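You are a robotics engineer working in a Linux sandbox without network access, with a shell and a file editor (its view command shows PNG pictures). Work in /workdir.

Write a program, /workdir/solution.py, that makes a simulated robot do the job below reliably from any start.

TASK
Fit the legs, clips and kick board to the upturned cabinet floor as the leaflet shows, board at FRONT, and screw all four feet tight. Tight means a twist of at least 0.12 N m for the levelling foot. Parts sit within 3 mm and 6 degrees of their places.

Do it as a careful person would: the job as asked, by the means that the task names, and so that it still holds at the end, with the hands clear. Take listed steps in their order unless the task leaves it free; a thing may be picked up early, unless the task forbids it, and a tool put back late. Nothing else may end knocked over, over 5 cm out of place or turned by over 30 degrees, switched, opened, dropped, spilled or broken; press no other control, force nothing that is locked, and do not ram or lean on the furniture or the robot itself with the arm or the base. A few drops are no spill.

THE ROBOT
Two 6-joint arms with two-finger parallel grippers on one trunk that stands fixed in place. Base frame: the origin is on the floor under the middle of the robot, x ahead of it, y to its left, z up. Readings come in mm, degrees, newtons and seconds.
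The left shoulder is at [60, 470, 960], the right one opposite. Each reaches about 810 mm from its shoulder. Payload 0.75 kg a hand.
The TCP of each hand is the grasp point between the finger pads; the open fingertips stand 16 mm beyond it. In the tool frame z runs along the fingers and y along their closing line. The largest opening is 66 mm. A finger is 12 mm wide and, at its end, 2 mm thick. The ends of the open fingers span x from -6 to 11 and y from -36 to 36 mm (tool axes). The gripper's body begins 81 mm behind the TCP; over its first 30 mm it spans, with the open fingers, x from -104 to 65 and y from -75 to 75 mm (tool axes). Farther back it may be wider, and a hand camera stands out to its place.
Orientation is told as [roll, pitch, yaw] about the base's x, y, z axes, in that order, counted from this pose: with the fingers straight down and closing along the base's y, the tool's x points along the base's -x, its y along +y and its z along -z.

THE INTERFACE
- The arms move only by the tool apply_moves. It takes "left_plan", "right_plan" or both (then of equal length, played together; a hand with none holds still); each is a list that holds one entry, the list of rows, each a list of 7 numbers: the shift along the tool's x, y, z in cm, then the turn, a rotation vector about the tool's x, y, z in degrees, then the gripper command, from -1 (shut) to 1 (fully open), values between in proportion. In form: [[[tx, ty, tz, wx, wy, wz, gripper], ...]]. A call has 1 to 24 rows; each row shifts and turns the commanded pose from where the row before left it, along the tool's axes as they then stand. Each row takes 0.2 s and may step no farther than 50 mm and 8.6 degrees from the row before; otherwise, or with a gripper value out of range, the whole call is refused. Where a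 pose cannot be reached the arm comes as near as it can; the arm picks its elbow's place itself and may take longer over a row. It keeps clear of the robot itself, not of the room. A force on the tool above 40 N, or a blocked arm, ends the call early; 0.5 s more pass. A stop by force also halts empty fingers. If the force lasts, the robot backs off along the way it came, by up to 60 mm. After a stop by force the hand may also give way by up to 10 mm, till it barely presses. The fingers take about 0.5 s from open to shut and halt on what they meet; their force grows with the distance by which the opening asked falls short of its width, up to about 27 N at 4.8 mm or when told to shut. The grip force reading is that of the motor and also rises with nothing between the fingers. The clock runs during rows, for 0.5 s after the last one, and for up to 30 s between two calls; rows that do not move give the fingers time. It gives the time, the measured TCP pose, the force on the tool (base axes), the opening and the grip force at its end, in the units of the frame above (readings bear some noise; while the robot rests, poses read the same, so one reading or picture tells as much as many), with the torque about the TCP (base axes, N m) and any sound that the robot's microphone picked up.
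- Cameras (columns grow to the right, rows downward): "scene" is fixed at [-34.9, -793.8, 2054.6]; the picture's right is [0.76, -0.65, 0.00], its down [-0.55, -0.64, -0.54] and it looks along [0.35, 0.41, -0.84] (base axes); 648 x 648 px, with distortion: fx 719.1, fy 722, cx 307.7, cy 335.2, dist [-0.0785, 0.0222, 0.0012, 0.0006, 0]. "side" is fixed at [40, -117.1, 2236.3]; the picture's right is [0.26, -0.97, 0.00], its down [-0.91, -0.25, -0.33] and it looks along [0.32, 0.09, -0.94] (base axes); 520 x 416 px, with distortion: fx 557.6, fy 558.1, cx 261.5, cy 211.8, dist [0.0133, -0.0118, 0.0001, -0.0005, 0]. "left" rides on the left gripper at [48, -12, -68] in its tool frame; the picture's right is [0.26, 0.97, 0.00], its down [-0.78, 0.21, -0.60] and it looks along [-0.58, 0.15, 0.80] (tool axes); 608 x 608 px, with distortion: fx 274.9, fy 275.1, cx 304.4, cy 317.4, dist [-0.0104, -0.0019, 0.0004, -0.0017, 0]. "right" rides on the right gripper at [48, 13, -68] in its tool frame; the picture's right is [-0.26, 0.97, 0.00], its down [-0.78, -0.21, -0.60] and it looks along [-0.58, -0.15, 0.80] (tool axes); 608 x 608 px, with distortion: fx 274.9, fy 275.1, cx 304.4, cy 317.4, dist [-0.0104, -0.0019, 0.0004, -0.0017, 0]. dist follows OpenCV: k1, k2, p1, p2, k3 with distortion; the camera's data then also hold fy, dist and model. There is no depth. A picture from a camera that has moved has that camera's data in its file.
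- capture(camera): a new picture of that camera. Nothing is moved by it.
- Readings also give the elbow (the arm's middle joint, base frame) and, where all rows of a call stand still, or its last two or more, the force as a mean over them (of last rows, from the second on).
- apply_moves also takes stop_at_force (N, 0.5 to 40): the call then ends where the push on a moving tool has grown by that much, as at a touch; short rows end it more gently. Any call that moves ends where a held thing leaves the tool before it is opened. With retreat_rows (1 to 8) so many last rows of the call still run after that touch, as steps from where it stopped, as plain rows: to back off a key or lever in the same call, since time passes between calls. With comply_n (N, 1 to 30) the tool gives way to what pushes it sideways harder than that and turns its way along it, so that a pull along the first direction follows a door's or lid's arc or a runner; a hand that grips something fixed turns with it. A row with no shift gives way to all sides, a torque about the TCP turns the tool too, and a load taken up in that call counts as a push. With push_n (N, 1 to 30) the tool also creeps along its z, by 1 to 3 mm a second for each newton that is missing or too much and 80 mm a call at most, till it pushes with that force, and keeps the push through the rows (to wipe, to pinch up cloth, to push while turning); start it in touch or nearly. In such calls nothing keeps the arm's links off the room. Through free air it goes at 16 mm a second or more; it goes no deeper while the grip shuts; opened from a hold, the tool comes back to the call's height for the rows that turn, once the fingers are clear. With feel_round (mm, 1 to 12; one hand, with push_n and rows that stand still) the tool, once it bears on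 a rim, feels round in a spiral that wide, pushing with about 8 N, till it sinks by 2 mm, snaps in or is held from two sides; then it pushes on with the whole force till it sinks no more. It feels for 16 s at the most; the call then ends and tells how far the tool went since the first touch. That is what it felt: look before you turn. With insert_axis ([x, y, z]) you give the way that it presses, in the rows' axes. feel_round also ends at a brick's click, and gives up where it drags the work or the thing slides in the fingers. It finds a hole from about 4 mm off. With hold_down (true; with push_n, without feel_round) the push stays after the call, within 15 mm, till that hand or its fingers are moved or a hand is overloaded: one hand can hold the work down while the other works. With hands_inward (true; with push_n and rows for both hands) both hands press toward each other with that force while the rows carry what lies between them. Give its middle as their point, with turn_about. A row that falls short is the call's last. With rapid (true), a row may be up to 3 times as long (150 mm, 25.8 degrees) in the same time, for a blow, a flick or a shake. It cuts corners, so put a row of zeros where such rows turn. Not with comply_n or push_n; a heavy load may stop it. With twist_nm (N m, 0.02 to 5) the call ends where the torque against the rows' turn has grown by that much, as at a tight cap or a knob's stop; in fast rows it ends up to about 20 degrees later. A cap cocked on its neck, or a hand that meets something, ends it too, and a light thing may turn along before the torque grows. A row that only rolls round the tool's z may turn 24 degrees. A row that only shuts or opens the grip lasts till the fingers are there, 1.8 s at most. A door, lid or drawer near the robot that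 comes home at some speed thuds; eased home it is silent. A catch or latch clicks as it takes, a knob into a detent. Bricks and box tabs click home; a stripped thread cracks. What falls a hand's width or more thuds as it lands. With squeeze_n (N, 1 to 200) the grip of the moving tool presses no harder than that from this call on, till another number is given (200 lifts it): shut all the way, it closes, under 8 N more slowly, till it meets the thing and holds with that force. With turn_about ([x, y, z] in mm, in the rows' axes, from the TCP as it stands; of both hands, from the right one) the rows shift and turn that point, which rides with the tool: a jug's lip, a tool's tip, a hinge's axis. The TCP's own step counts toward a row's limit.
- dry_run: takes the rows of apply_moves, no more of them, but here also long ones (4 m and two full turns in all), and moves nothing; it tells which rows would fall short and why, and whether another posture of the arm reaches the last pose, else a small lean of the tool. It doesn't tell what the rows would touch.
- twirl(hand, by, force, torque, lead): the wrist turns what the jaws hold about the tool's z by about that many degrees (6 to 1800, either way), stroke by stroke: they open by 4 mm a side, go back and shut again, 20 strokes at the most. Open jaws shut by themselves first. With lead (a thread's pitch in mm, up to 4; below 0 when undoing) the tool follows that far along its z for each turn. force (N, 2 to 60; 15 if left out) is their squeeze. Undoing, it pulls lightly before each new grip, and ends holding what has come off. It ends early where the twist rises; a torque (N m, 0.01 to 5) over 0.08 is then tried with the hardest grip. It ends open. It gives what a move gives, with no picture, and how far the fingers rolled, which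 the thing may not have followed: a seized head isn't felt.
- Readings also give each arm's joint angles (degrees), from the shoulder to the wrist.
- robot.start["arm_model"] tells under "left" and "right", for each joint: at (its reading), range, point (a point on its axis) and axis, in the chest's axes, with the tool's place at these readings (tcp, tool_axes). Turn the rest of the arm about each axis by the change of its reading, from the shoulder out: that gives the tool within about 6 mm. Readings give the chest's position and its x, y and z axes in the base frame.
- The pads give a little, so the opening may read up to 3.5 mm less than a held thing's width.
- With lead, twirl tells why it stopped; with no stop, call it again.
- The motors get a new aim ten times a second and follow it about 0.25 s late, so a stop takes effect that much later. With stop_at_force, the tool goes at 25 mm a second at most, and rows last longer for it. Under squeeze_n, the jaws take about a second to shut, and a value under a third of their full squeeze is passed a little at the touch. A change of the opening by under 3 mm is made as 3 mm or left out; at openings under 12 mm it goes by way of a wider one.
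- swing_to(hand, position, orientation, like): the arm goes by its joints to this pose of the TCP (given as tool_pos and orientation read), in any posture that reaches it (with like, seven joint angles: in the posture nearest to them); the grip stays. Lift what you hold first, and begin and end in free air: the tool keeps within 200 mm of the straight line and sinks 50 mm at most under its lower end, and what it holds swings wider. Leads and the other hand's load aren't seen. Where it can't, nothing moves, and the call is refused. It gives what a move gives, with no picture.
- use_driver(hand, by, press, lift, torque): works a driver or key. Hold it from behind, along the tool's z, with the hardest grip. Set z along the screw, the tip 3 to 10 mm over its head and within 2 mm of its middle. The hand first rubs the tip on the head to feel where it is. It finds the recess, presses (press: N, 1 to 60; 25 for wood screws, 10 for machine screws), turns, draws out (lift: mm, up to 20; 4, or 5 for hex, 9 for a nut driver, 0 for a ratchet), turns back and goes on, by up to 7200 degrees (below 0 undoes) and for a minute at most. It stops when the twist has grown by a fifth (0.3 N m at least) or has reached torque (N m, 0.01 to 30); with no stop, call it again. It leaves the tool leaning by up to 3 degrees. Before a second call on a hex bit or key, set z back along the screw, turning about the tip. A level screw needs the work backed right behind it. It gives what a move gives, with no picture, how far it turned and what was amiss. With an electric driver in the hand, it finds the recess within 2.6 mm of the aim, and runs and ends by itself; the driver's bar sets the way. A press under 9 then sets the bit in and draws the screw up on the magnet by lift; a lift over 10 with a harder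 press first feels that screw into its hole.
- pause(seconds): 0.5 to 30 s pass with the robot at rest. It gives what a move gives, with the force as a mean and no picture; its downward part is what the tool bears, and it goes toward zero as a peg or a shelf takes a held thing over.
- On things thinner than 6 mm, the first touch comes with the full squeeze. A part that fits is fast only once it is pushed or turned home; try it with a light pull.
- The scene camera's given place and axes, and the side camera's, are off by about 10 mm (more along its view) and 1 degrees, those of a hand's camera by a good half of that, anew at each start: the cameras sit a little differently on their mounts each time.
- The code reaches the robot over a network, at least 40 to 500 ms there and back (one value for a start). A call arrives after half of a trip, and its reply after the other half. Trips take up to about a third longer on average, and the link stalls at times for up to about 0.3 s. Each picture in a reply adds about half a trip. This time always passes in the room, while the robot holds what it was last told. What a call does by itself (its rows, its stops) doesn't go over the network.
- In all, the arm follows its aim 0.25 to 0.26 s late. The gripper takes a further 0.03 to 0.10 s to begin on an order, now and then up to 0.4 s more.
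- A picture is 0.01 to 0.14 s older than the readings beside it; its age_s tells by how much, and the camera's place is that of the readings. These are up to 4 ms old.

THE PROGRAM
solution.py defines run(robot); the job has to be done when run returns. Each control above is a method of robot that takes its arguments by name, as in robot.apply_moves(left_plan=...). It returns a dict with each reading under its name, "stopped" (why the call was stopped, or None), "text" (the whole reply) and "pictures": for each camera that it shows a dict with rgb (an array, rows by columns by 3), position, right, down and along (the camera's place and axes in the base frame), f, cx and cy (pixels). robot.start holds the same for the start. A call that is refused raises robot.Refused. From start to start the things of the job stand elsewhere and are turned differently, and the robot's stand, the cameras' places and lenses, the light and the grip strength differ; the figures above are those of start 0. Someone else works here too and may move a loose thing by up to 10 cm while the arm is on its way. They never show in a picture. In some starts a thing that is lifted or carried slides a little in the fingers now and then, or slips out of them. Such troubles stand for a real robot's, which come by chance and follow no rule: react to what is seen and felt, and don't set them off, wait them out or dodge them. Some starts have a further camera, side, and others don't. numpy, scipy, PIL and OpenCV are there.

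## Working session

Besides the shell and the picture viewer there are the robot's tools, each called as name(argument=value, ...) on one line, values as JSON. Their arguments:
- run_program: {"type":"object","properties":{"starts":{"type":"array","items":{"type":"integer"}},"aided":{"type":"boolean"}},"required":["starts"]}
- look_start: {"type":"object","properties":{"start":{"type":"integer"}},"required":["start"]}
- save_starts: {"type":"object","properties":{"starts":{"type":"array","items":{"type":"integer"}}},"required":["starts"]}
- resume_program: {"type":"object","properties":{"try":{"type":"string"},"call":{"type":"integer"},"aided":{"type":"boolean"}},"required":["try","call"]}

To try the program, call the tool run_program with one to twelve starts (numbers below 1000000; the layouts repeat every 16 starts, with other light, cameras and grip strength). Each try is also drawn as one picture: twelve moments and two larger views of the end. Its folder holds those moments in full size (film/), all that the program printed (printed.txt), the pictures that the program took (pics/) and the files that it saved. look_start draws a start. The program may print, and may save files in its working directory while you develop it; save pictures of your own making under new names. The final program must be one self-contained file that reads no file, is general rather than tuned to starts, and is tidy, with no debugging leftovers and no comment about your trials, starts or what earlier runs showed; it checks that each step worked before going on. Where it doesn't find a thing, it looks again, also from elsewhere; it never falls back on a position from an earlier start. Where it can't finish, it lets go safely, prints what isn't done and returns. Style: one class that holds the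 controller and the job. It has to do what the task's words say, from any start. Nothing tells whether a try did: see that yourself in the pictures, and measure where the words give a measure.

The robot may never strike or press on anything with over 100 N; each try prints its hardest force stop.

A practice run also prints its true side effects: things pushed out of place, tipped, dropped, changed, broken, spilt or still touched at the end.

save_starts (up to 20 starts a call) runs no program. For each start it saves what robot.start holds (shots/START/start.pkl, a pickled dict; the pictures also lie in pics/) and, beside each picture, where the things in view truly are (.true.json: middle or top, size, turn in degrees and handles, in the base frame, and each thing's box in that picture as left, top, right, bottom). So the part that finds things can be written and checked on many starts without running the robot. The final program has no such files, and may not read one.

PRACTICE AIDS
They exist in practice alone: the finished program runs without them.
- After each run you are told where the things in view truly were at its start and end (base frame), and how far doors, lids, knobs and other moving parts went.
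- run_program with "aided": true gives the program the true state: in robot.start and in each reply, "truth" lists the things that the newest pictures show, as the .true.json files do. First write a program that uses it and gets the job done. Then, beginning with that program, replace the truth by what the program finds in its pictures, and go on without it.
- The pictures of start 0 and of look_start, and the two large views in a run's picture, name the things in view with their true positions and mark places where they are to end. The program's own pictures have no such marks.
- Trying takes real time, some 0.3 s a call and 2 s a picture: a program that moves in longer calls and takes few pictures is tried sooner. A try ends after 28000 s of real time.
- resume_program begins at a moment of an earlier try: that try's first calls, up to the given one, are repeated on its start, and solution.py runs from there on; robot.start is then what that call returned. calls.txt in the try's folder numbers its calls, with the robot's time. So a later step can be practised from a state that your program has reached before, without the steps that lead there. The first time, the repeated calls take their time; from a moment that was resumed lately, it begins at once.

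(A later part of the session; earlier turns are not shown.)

run_program(starts=[20,3], aided=true)

```text
start 20: the program ran to its end; ended at 324 s after 154 calls; force stops 0; side effects: none; picture: runs/017_start20/film.png
truly, at the start (base frame, mm): cabinet floor panel middle [524.0, -3.0, 769.0], turned -89.0 degrees; cabinet leg middle [420.0, -215.0, 793.0], turned -92.0 degrees; cabinet leg middle [416.0, -301.0, 793.0], turned -87.0 degrees; cabinet leg middle [511.0, -216.0, 793.0], turned -95.0 degrees; cabinet leg middle [505.0, -294.0, 793.0], turned -88.0 degrees; kick board clip middle [409.0, 321.0, 757.0], turned -89.0 degrees; kick board clip middle [612.0, 326.0, 757.0], turned -95.0 degrees; oak kick board middle [529.0, 199.0, 804.0], turned 179.0 degrees; levelling foot middle [581.0, -219.0, 768.0], turned -82.0 degrees; levelling foot middle [580.0, -309.0, 768.0], turned -82.0 degrees; levelling foot middle [747.0, -203.0, 768.0], turned -81.0 degrees; levelling foot middle [690.0, -294.0, 768.0], turned -113.0 degrees; board rest middle [530.0, 205.0, 763.0], turned 179.0 degrees; bearing ring middle [430.0, 425.0, 754.0], turned -90.0 degrees
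truly, at the end (base frame, mm): cabinet floor panel middle [524.0, -3.0, 769.0], turned -89.0 degrees; cabinet leg middle [420.0, -215.0, 793.0], turned -92.0 degrees; cabinet leg middle [416.0, -301.0, 793.0], turned -87.0 degrees; cabinet leg middle [511.0, -216.0, 793.0], turned -95.0 degrees; cabinet leg middle [505.0, -294.0, 793.0], turned -88.0 degrees; kick board clip middle [409.0, 321.0, 757.0], turned -89.0 degrees; kick board clip middle [612.0, 326.0, 757.0], turned -95.0 degrees; oak kick board middle [529.0, 199.0, 804.0], turned 179.0 degrees; levelling foot middle [581.0, -219.0, 768.0], turned -82.0 degrees; levelling foot middle [580.0, -309.0, 768.0], turned -82.0 degrees; levelling foot middle [747.0, -203.0, 768.0], turned -81.0 degrees; levelling foot middle [690.0, -294.0, 768.0], turned -113.0 degrees; board rest middle [530.0, 205.0, 763.0], turned 179.0 degrees; plinth leaflet middle [799.0, 58.0, 883.0], turned -87.0 degrees

start 3: the program ran to its end; ended at 334 s after 154 calls; force stops 0; side effects: none; picture: runs/017_start3/film.png
truly, at the start (base frame, mm): cabinet floor panel middle [567.0, 49.0, 769.0], turned -88.0 degrees; cabinet leg middle [386.0, -143.0, 793.0], turned -56.0 degrees; cabinet leg middle [380.0, -237.0, 793.0], turned -83.0 degrees; cabinet leg middle [465.0, -162.0, 793.0], turned -108.0 degrees; cabinet leg middle [476.0, -266.0, 793.0], turned -87.0 degrees; kick board clip middle [472.0, 397.0, 757.0], turned -65.0 degrees; kick board clip middle [603.0, 374.0, 757.0], turned -91.0 degrees; oak kick board middle [494.0, 253.0, 804.0], turned -173.0 degrees; levelling foot middle [560.0, -162.0, 768.0], turned -75.0 degrees; levelling foot middle [565.0, -266.0, 768.0], turned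 -81.0 degrees; levelling foot middle [656.0, -176.0, 768.0], turned -92.0 degrees; levelling foot middle [700.0, -262.0, 768.0], turned -77.0 degrees; board rest middle [493.0, 260.0, 763.0], turned -173.0 degrees; bearing ring middle [430.0, 475.0, 754.0], turned -90.0 degrees; cartridge nut middle [520.0, 475.0, 759.0], turned -90.0 degrees; bearing ring middle [430.0, 560.0, 754.0], turned -90.0 degrees
truly, at the end (base frame, mm): cabinet floor panel middle [567.0, 49.0, 769.0], turned -88.0 degrees; cabinet leg middle [386.0, -143.0, 793.0], turned -56.0 degrees; cabinet leg middle [380.0, -237.0, 793.0], turned -83.0 degrees; cabinet leg middle [465.0, -162.0, 793.0], turned -108.0 degrees; cabinet leg middle [476.0, -266.0, 793.0], turned -87.0 degrees; kick board clip middle [472.0, 397.0, 757.0], turned -65.0 degrees; kick board clip middle [603.0, 374.0, 757.0], turned -91.0 degrees; oak kick board middle [494.0, 253.0, 804.0], turned -173.0 degrees; levelling foot middle [560.0, -162.0, 768.0], turned -75.0 degrees; levelling foot middle [565.0, -266.0, 768.0], turned -81.0 degrees; levelling foot middle [656.0, -176.0, 768.0], turned -92.0 degrees; levelling foot middle [700.0, -262.0, 768.0], turned -77.0 degrees; board rest middle [493.0, 260.0, 763.0], turned -173.0 degrees; plinth leaflet middle [837.0, 64.0, 883.0], turned -93.0 degrees
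```

```bash
cd /workdir; cat runs/017_start*/debug.txt | cut -c1-140
```

```text
[11] right A mean [-0.81 -0.59 -1.4  -0.19  0.18 -0.01] std [0.6  0.56 0.54 0.08 0.06 0.08]
[18] right B mean [-0.87 -0.64 -0.61 -0.14  0.09  0.05] std [0.8  0.32 0.95 0.05 0.05 0.18]
[25] right B2 mean [-1.32 -0.58 -1.62 -0.12  0.15  0.12] std [0.51 0.97 0.48 0.1  0.11 0.06]
[32] right Bh mean [-1.05 -0.32 -2.35 -0.31  0.13  0.14] std [0.68 0.68 0.87 0.11 0.06 0.12]
[39] right Bs mean [-1.41 -0.64 -1.78 -0.29  0.17  0.07] std [0.29 0.36 1.02 0.14 0.11 0.14]
[46] right C14 mean [-1.81  0.31 -0.55 -0.22  0.16  0.05] std [0.39 0.34 1.46 0.1  0.12 0.09]
[53] right C14r mean [-1.7   0.31 -0.29 -0.19  0.18  0.08] std [0.68 0.3  0.44 0.18 0.11 0.13]
[61] right A mean [-1.55  0.49 -1.86 -0.26  0.34  0.14] std [0.77 0.37 0.91 0.14 0.09 0.15]
[68] right B mean [-0.6   0.12 -0.74 -0.21  0.22  0.09] std [1.09 0.57 0.84 0.14 0.06 0.1 ]
[75] right B2 mean [-1.68  0.57  0.11 -0.18  0.26  0.07] std [0.92 0.87 0.78 0.08 0.1  0.08]
[82] right Bh mean [-1.59 -0.32 -2.15 -0.29  0.3   0.11] std [0.69 1.13 0.84 0.1  0.17 0.12]
[89] right Bs mean [-1.1   0.17 -1.08 -0.22  0.29  0.09] std [0.49 0.51 0.66 0.11 0.1  0.09]
[96] right C14 mean [-0.67  0.06 -0.85 -0.14  0.29  0.07] std [1.04 0.99 1.21 0.11 0.14 0.06]
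[103] right C14r mean [-0.2  -0.13  0.61 -0.05  0.44  0.1 ] std [0.51 0.55 1.22 0.09 0.12 0.13]
[112] left A mean [ 0.7   0.08  0.72  0.02 -0.02  0.07] std [0.35 0.54 2.83 0.2  0.15 0.14]
[119] left B mean [-0.21  0.18 -2.09  0.27  0.19  0.16] std [1.03 0.59 2.73 0.13 0.2  0.05]
[126] left B2 mean [-0.53  0.53 -1.63  0.26  0.11 -0.05] std [1.01 0.96 1.68 0.07 0.11 0.16]
[133] left Bh mean [ 0.52 -0.04 -1.77  0.33  0.27  0.06] std [0.89 0.75 2.09 0.15 0.22 0.14]
[140] left Bs mean [ 0.54  0.35 -2.02  0.3   0.13  0.03] std [0.87 0.58 4.   0.2  0.18 0.14]
[147] left C14 mean [ 0.19 -0.47  0.73 -0.02 -0.06 -0.01] std [0.53 0.7  4.06 0.27 0.2  0.07]
[154] left C14r mean [ 0.51  0.04 -1.13  0.2   0.05  0.01] std [0.57 0.43 3.46 0.25 0.1  0.14]
[11] right A mean [-0.61  0.26 -0.17 -0.18  0.2   0.08] std [0.85 0.55 1.83 0.08 0.08 0.13]
[18] right B mean [-1.29 -1.36  0.02 -0.2   0.05  0.07] std [0.48 0.71 1.48 0.12 0.19 0.12]
[25] right B2 mean [-2.09 -0.1   0.28 -0.09  0.01  0.04] std [1.97 1.66 0.66 0.13 0.12 0.15]
[32] right Bh mean [ 0.62 -1.36 -0.65 -0.15  0.16  0.1 ] std [1.52 1.53 0.35 0.08 0.05 0.13]
[39] right Bs mean [-1.54 -0.66 -1.58 -0.33  0.25  0.06] std [0.68 0.58 1.41 0.14 0.21 0.08]
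[46] right C14 mean [-0.92 -0.16  0.07 -0.13  0.13  0.13] std [0.87 1.01 0.86 0.04 0.08 0.07]
[53] right C14r mean [-2.03  0.16 -0.17 -0.43  0.36  0.14] std [1.16 0.64 1.61 0.09 0.09 0.1 ]
[61] right A mean [-1.5   1.14  0.39 -0.17  0.3   0.05] std [1.14 0.63 1.66 0.13 0.16 0.22]
[68] right B mean [-1.54  1.06  0.09 -0.15  0.12  0.06] std [1.87 0.61 1.23 0.15 0.07 0.12]
[75] right B2 mean [-1.15  0.42 -0.26 -0.11  0.17 -0.02] std [0.81 0.92 2.18 0.1  0.1  0.12]
[82] right Bh mean [-1.12 -0.   -0.82 -0.17  0.2   0.16] std [0.9  2.   1.57 0.08 0.07 0.09]
[89] right Bs mean [-1.8   0.29 -0.9  -0.13  0.25  0.1 ] std [0.74 0.91 1.02 0.07 0.19 0.09]
[96] right C14 mean [-0.95  0.76 -0.67 -0.04  0.3   0.11] std [0.36 0.42 1.8  0.06 0.2  0.08]
[103] right C14r mean [-1.35 -0.13 -1.44 -0.14  0.44  0.09] std [1.01 0.46 1.66 0.09 0.14 0.08]
[112] left A mean [-1.33 -0.05 -1.05  0.04 -0.07  0.01] std [0.61 0.76 2.99 0.16 0.15 0.06]
[119] left B mean [ 0.44  0.8  -2.66  0.34  0.21 -0.02] std [1.34 1.32 2.34 0.11 0.13 0.19]
[126] left B2 mean [ 0.6  -0.4  -2.59  0.25  0.14 -0.  ] std [1.09 0.96 2.7  0.08 0.07 0.1 ]
[133] left Bh mean [-0.4   1.28 -3.19  0.33  0.16  0.05] std [0.68 1.01 3.46 0.2  0.19 0.08]
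[140] left Bs mean [-0.57  1.57 -2.03  0.32  0.18 -0.02] std [0.91 0.79 1.89 0.15 0.17 0.13]
[147] left C14 mean [-0.68  1.    1.   -0.09 -0.05 -0.03] std [0.28 1.11 2.42 0.19 0.11 0.08]
[154] left C14r mean [ 0.26  1.59 -1.4   0.27  0.15 -0.06] std [0.85 0.77 2.87 0.19 0.11 0.07]
```

```bash
cd /workdir && wc -l src/* && ls runs
```

```text
  153 src/10_geometry.py
  248 src/20_shapes.py
  201 src/30_pictures.py
   87 src/32_seeds.py
   23 src/35_routes.py
  193 src/40_state.py
  164 src/50_motion.py
  221 src/60_seeing.py
  159 src/70_planning.py
  365 src/80_handling.py
 1814 total
002_start0
003_start0
004_start0
005_start0
006_start0
006_start10
006_start12
006_start4
007_start1
007_start11
007_start13
007_start14
007_start15
007_start2
007_start3
007_start5
007_start6
007_start7
007_start8
007_start9
008_start0
009_start0
010_start0
011_start0
012_start0
013_start0
014_start0
015_start0
015_start1
015_start2
015_start3
016_start20
016_start21
017_start20
017_start3
```

```bash
cd /workdir && cat src/40_state.py src/50_motion.py
```

```text
# ---------------------------------------------------------------- the controller and the job

class Setback(Exception):
    """A step that didn't work out."""


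# Spread of an arm's errors: shift of its base, offsets of its joints, their flex under gravity,
# a fixed twist of the tool, and a twist that changes from place to place.
LOCAL_SPREAD = np.array([1.0, 1.0, 1.0, 0.25, 0.25, 0.25])
ARM_SPREAD = np.r_[3, 3, 3, 1, 1.2, 1.5, 2, 2, 2, 0.7, 0.7, 1.5, 2, 2, 2, 1, 1, 1, LOCAL_SPREAD]

# How far one picture is trusted: the weight of an edge point, the least error that it leaves in
# a thing's pose, the fewest points that count and the least share of them that must fit.
EDGE_WEIGHT = 1.0
SHAPE_SPREAD = np.array([0.15, 0.15, 0.25, 0.15, 0.15, 0.15])
FEW_POINTS, POOR_FIT, GOOD_FIT = 20, 0.35, 0.68

# How many things of each kind there are, in the order in which they are looked for.
COUNTS = dict(panel=1, board=1, leg=4, foot=4, clip=2)

# By how much a thing may have moved: unnoticed between two looks, when pushed, and when it slid
# in the fingers (along the tool's axes).
AT_REST, PUSHED = (0.1, 0.1, 0, 0, 0, 0.05), (7, 7, 0, 0, 0, 4)
HELD, SLID = (0.1, 0.02, 0.1, 0.05, 0.2, 0.05), (4, 0.2, 4, 0.5, 8, 0.5)

# How closely each part keeps to its place once it is in.
SEATED = dict(leg=(0.3, 0.3, 0.1, 0.3, 0.3, 1), clip=(0.6, 0.6, 0.1, 0.3, 0.3, 20),
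              board=(3, 5, 0.1, 0.5, 0.1, 3), foot=(0.5, 0.5, 3, 0.5, 0.5, 1000))

# By how much a clip or the board may have moved while other parts were put in.
DISTURBED = dict(clip=(0.5, 0.5, 0.3, 0.5, 0.5, 5), board=(1.5, 1.5, 0.5, 0.3, 0.5, 0.5))

# Poses from which the left hand, and mirrored the right one, views the table: place, heading, tilt.
SURVEY = [((400, 170, 1020), -30, -5), ((470, 330, 990), -15, 5), ((520, 220, 970), -10, 25),
          ((420, 80, 980), 0, 20)]
SEARCH = SURVEY + [((x, y, 990), -10, 0) for y in (100, 230, 360, 490) for x in (380, 490, 570) if x - y < 450]

# Where a part is tried when it doesn't go in as seen: shifts (mm) and turns (degrees).
RETRIES = [(0, 0, 0), (0, 0, 0), (0, 0, 1), (0, 0, -1), (1, 0, 0), (-1, 0, 0), (0, 1, 0), (0, -1, 0)]

# The squeezes (N) that run a foot down and that tighten it, at which the pads slip before the
# panel turns, and the twist (N m) that tells that it is tight.
RUNNING, TIGHTENING, TIGHT = 8, 11, 0.2


class Fitter:
    def __init__(self, robot):
        self.robot, self.reading = robot, robot.start
        self.covariance = np.zeros((0, 0))
        self.things, self.bare, self.lost_at = [], np.zeros(GRID.shape[:2], np.uint8), np.zeros(2)
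        self.arms = [self.new_arm(side) for side in ('left', 'right')]
        self.steps = [Record(kind=kind, name=' '.join(socket + (kind,)), place=seat(kind, socket), thing=None,
                             done=False, failures=0) for kind, socket in ORDER]

    # ------------------------------------------------------------ what is known

    def new_slots(self, spread):
        start = len(self.covariance)
        self.covariance = np.pad(self.covariance, (0, len(spread)))
        self.covariance[start:, start:] = np.diag(np.square(spread))
        return slice(start, start + len(spread))

    def new_arm(self, side):
        start = self.robot.start
        shoulder = np.add(start['chest position'], start['arm_model'][side]['point'][1])
        mount = inv(self.read_pose(side)) @ read_picture(start['pictures'][side]).told
        return Record(kind='arm', side=side, shoulder=shoulder, slots=self.new_slots(ARM_SPREAD),
                      errors=np.zeros(len(ARM_SPREAD)), q=inverse(shoulder, self.read_pose(side)),
                      told_mount=mount, mount=mount, command=None, opening=FULL_OPENING, held=None,
                      trim=np.zeros(6), outward=np.sign(shoulder[1]), parked=False)

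    def new_thing(self, kind, T, spread, parent=None):
        """A thing at pose T on its parent: the room (None), the panel or an arm."""
        thing = Record(kind=kind, slots=self.new_slots(spread), parent=parent, local=T, fitted=False,
                       share=0.0, points=0, trust=0.0, doubt=0, votes=np.zeros(len(SPINS.get(kind, ()))))
        self.things.append(thing)
        return thing

    def forget(self, thing):
        self.lost_at = self.pose_of(thing)[:2, 3]
        self.things = [other for other in self.things if other is not thing]

    def snapshot(self):
        return (self.covariance.copy(), list(self.things),
                [(body, dict(vars(body))) for body in self.arms + self.things])

    def restore(self, snapshot):
        self.covariance, self.things = snapshot[0].copy(), list(snapshot[1])
        for body, fields in snapshot[2]:
            vars(body).update(fields)

    def knows(self, thing):
        return any(thing is other for other in self.things)

    def all_of(self, kind):
        return [thing for thing in self.things if thing.kind == kind]

    @property
    def panel(self):
        return self.all_of('panel')[0]

    def read_pose(self, side):
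        axes = Rotation.from_euler('xyz', self.reading[side + '_orientation'], degrees=True)
        return pose(self.reading[side + '_tool_pos'], axes.as_matrix() @ FINGERS_DOWN)

    def true_tool(self, arm, q, errors=None):
        e = arm.errors if errors is None else errors
        q = q + e[3:9]
        q[[1, 2, 4]] += e[9:12] * levers(arm.shoulder, q, 120)[[1, 2, 4]] / (0.5, 0.3, 0.08)
        return forward(arm.shoulder + e[:3], q) @ twist(e[12:18] + e[18:])

    def joints_for(self, arm, T):
        """The joint readings at which the tool truly has this pose."""
        q = inverse(arm.shoulder, T, REACH + 5)
        for _ in range(3):
            q = inverse(arm.shoulder, T @ inv(self.true_tool(arm, q)) @ forward(arm.shoulder, q), REACH + 5)
        return q

    def pose_of(self, body):
        if body.kind == 'arm':
            return self.true_tool(body, body.q)
        return body.local if body.parent is None else self.pose_of(body.parent) @ body.local

    def errors_of(self, body):
        """The twist of a body in its own frame for each unit of the filter's state."""
        E = np.zeros((6, len(self.covariance)))
        if body.kind == 'arm':
            back = inv(self.pose_of(body))
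            E[:, body.slots] = np.transpose([
                untwist(back @ self.true_tool(body, body.q, body.errors + step)) / 0.01
                for step in 0.01 * np.eye(len(body.errors))])
        else:
            E[:, body.slots] = np.eye(6)
            if body.parent is not None:
                E += adjoint(inv(body.local)) @ self.errors_of(body.parent)
        return E

    def errors_between(self, thing, other):
        """The same for a thing as it is seen from another body, or from the room."""
        if other is None:
            return self.errors_of(thing)
        return (self.errors_of(thing)
                - adjoint(inv(self.pose_of(thing)) @ self.pose_of(other)) @ self.errors_of(other))

    def nudge(self, change):
        for arm in self.arms:
            arm.errors = arm.errors + change[arm.slots]
        for thing in self.things:
            thing.local = thing.local @ twist(change[thing.slots])

    def loosen(self, thing, spread, axes=None):
        """The thing may have moved by about this much, along its own axes or the given ones."""
        turn = np.eye(6) if axes is None else adjoint(inv(self.pose_of(thing)) @ axes)
        self.covariance[thing.slots, thing.slots] += turn @ np.diag(np.square(spread)) @ turn.T

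    def reparent(self, thing, parent):
        change = np.eye(len(self.covariance))
        change[thing.slots] = self.errors_between(thing, parent)
        T = self.pose_of(thing)
        thing.parent, thing.local = parent, T if parent is None else inv(self.pose_of(parent)) @ T
        self.covariance = change @ self.covariance @ change.T

    def turn(self, thing, angle):
        """Takes the thing to be turned about its own axis by about this angle."""
        change, turn = np.eye(len(self.covariance)), upright((0, 0, 0), angle)
        change[thing.slots, thing.slots] = adjoint(inv(turn))
        thing.local, self.covariance = thing.local @ turn, change @ self.covariance @ change.T
        thing.votes = np.roll(thing.votes, -round(angle / SPINS[thing.kind][1]))
        if thing.kind != 'board':
            self.loosen(thing, (0.3, 0.3, 0, 0, 0, 4))

    def constrain(self, thing, misses, spread):
        """Takes in that these functions of the thing's pose on its parent are about zero."""
        now = np.array(misses(thing.local))
        H = np.zeros((len(now), len(self.covariance)))
        H[:, thing.slots] = np.transpose([(misses(thing.local @ twist(step)) - now) / 0.01
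                                          for step in 0.01 * np.eye(6)])
        P = self.covariance
        gain = P @ H.T @ np.linalg.inv(H @ P @ H.T + np.diag(np.square(spread)))
        self.covariance = P - gain @ H @ P
        self.nudge(-gain @ now)

    def moved_to(self, arm, read):
        """Takes in a new reading; the farther the arm went, the less of its local error stays."""
        step = untwist(inv(forward(arm.shoulder, arm.q)) @ read)
        kept = np.exp(-np.linalg.norm(step[:3]) / 150 - np.linalg.norm(step[3:]) / 30 - 0.01)
        local = slice(arm.slots.stop - 6, arm.slots.stop)
        arm.q = inverse(arm.shoulder, read)
        arm.errors[-6:] *= kept
        self.covariance[local] *= kept
        self.covariance[:, local] *= kept
        self.covariance[local, local] += (1 - kept ** 2) * np.diag(LOCAL_SPREAD ** 2)

    # ------------------------------------------------------------ moving

    def note(self, arm, reply):
        self.reading = reply
        self.moved_to(arm, self.read_pose(arm.side))

    def width(self, arm):
        return self.reading[arm.side + '_width']

    def slack(self, arm, q, sense=0, push=0):
        """By how much the joints' aims must lead them: against sag, friction and a push down."""
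        lever = levers(arm.shoulder, q, 120)
        lead = SAG * lever + (FRICTION + FRICTION_BY_LOAD * np.abs(lever)) * sense
        weight = PARTS[arm.held.kind].weight if arm.held else 0
        return lead + (push - weight) * levers(arm.shoulder, q) / STIFFNESS

    def command_for(self, arm, aim):
        T = forward(arm.shoulder, aim)
        return pose(T[:3, 3] + arm.trim[:3], twist(arm.trim)[:3, :3] @ T[:3, :3])

    def take_over(self, arm):
        """Makes the commanded pose known by commanding the pose that the arm has."""
        T = self.command_for(arm, arm.q + self.slack(arm, arm.q))
        angles = Rotation.from_matrix(T[:3, :3] @ FINGERS_DOWN).as_euler('xyz', degrees=True)
        arm.command = T
        try:
            self.note(arm, self.robot.swing_to(hand=arm.side, position=T[:3, 3].tolist(),
                                               orientation=angles.tolist()))
        except self.robot.Refused:
            arm.command = self.read_pose(arm.side)

    def send(self, arm, steps, **options):
        """Commands pairs of joint aims (None: as before) and finger opening; tells why, if the
        robot broke off."""
        rows, arm.parked = [], False
        for aim, opening in steps:
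            start, goal = arm.command, arm.command if aim is None else self.command_for(arm, aim)
            step = untwist(inv(start) @ goal)
            count = int(max(np.linalg.norm(step[:3]) / 49, np.linalg.norm(step[3:]) / 8.5)) + 1
            for k in range(1, count + 1):
                T = between(start, goal, k / count)
                row = untwist(inv(arm.command) @ T) / (10, 10, 10, 1, 1, 1)
                rows.append(row.tolist() + [float(2 * opening / FULL_OPENING - 1)])
                arm.command, arm.opening = T, opening
        for k in range(0, len(rows), 24):
            self.note(arm, self.robot.apply_moves(**{arm.side + '_plan': [rows[k:k + 24]]}, **options))
            stopped = self.reading['stopped']
            why = stopped or next((key for key in self.reading if 'out of reach' in key), '')
            if why:
                self.take_over(arm)
            self.check_grip(arm)
            if stopped and 'torque grew' not in stopped:
                raise Setback(stopped)
            if why:
                return why
        return ''

    def check_grip(self, arm):
        thing = arm.held
        if thing and self.width(arm) < PARTS[thing.kind].widths[0]:
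            arm.held, thing.doubt = None, 1
            self.forget(thing)
            raise Setback(f'a {thing.kind} slipped out of the fingers')

    def aims(self, arm, path, push=0):
        """Aims that lead the joints along a path, and the way that each joint went last."""
        aims, start, sense = [], arm.q, np.zeros(6)
        for q in path:
            going = np.abs(q - start) > 0.04
            sense, start = np.where(going, np.sign(q - start), sense), np.where(going, q, start)
            aims.append(q + self.slack(arm, q, sense, push))
        return aims, sense

    def follow(self, arm, path, opening=None, push=0, **options):
        """Moves along joint positions and rests at the last; the fingers open first."""
        opening = arm.opening if opening is None else opening
        aims = [arm.q + self.slack(arm, arm.q)] * 3 * (opening > arm.opening) + self.aims(arm, path, push)[0]
        aims += [None, path[-1] + self.slack(arm, path[-1])]
        return self.send(arm, [(aim, opening) for aim in aims], **options)

    def line(self, arm, start, goal, step=30):
        """Joint positions along a straight move of the tool."""
        move = untwist(inv(start) @ goal)
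        count = int(max(np.linalg.norm(move[:3]) / step, np.linalg.norm(move[3:]) / 6)) + 1
        return [self.joints_for(arm, between(start, goal, k / count)) for k in range(1, count + 1)]

    def arc(self, arm, start, goal):
        """Joint positions along a move in which all joints turn evenly."""
        poses = [forward(arm.shoulder, q) for q in np.linspace(start, goal, 9)]
        steps = np.array([untwist(inv(A) @ B) for A, B in zip(poses, poses[1:])])
        longest = 8 * np.linalg.norm(steps.reshape(-1, 2, 3), axis=2).max(0)
        count = int(max(*longest / (40, 7), np.abs(goal - start).max() / 12)) + 1
        return list(np.linspace(start, goal, count + 1)[1:])

    def relax(self, arm):
        """Takes the push off whatever the hand touches."""
        self.send(arm, [(arm.q + self.slack(arm, arm.q), arm.opening), (None, arm.opening)])

    def set_fingers(self, arm, opening, rows=3, **options):
        self.send(arm, [(None, opening)] * rows, **options)

    def check_reach(self, arm, T):
        if np.linalg.norm(self.true_tool(arm, self.joints_for(arm, T))[:3, 3] - T[:3, 3]) > 3:
            raise Setback('the hand cannot reach the place')

    def shift(self, arm, T, step=30, **options):
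        return self.follow(arm, self.line(arm, self.pose_of(arm), T, step), **options)

    def miss(self, arm, T):
        """How far the tool is from a pose: sideways, upward and in angle."""
        now = self.pose_of(arm)
        return (np.linalg.norm(now[:2, 3] - T[:2, 3]), now[2, 3] - T[2, 3],
                np.linalg.norm(untwist(inv(now) @ T)[3:]))

    def dip(self, arm, start, T):
        """Joint positions that come down to a pose in the same way each time."""
        outward = unit((T[:3, 3] - arm.shoulder) * (1, 1, 0))
        above = pose(2.5 * np.cross((0, 0, 1), outward) + (0, 0, 7)) @ T
        there = self.line(arm, start, above, 10)
        return there + there[-1:] + self.line(arm, above, T, 4)

    def trim(self, arm, T):
        """Shifts the arm's commands by what the tool still lacks to a pose."""
        now = self.pose_of(arm)
        lack = np.r_[T[:3, 3] - now[:3, 3], untwist(T @ inv(now))[3:]]
        limit = np.array([6, 6, 6, 1.5, 1.5, 1.5])
        arm.trim = np.clip(arm.trim + 0.85 * np.clip(lack, -limit / 2, limit / 2), -limit, limit)

    def settle(self, arm, T, sideways=0.8, upward=2.0, angle=1.0):
        """Brings the soft joints truly to a pose: the same dip misses it alike each time."""
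        self.check_reach(arm, T)
        for k in range(6):
            off, above, turned = self.miss(arm, T)
            log('   settle', np.array([off, above, turned]), arm.trim)
            if off < sideways and abs(above) < upward and turned < angle:
                return
            if k:
                self.trim(arm, T)
            self.follow(arm, self.dip(arm, self.pose_of(arm), T))
        if max(np.abs(self.miss(arm, T)[:2])) > 5:
            raise Setback('the hand is held up')

    def sink(self, arm, T):
        """Goes down to a pose in stages, so that anything in the way is met gently."""
        height = self.miss(arm, T)[1]
        for left in np.linspace(height, 0, int(abs(height) / 24) + 2)[1:]:
            self.shift(arm, raised(T, left), 10)
            if self.miss(arm, T)[1] > left + 6:
                self.shift(arm, raised(T, left), 10)
            if self.miss(arm, T)[1] > left + 6:
                raise Setback('something is in the way of the hand')

    def rise(self, arm, height):
        self.shift(arm, raised(self.pose_of(arm), height), 10)

    def press(self, arm, T, force):
        """Sinks to a pose and pushes there with about this force; gives the height that is left."""
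        path = self.line(arm, self.pose_of(arm), T, 4)
        aims, sense = self.aims(arm, path)
        pushes = np.linspace(0, force, int(force / 3) + 2)[1:].tolist() + [force] * 2
        aims += [path[-1] + self.slack(arm, path[-1], sense, push) for push in pushes]
        self.send(arm, [(aim, arm.opening) for aim in aims])
        log('   pressed', np.array(self.miss(arm, T)), self.reading[arm.side + '_force'])
        return self.miss(arm, T)[1]
```

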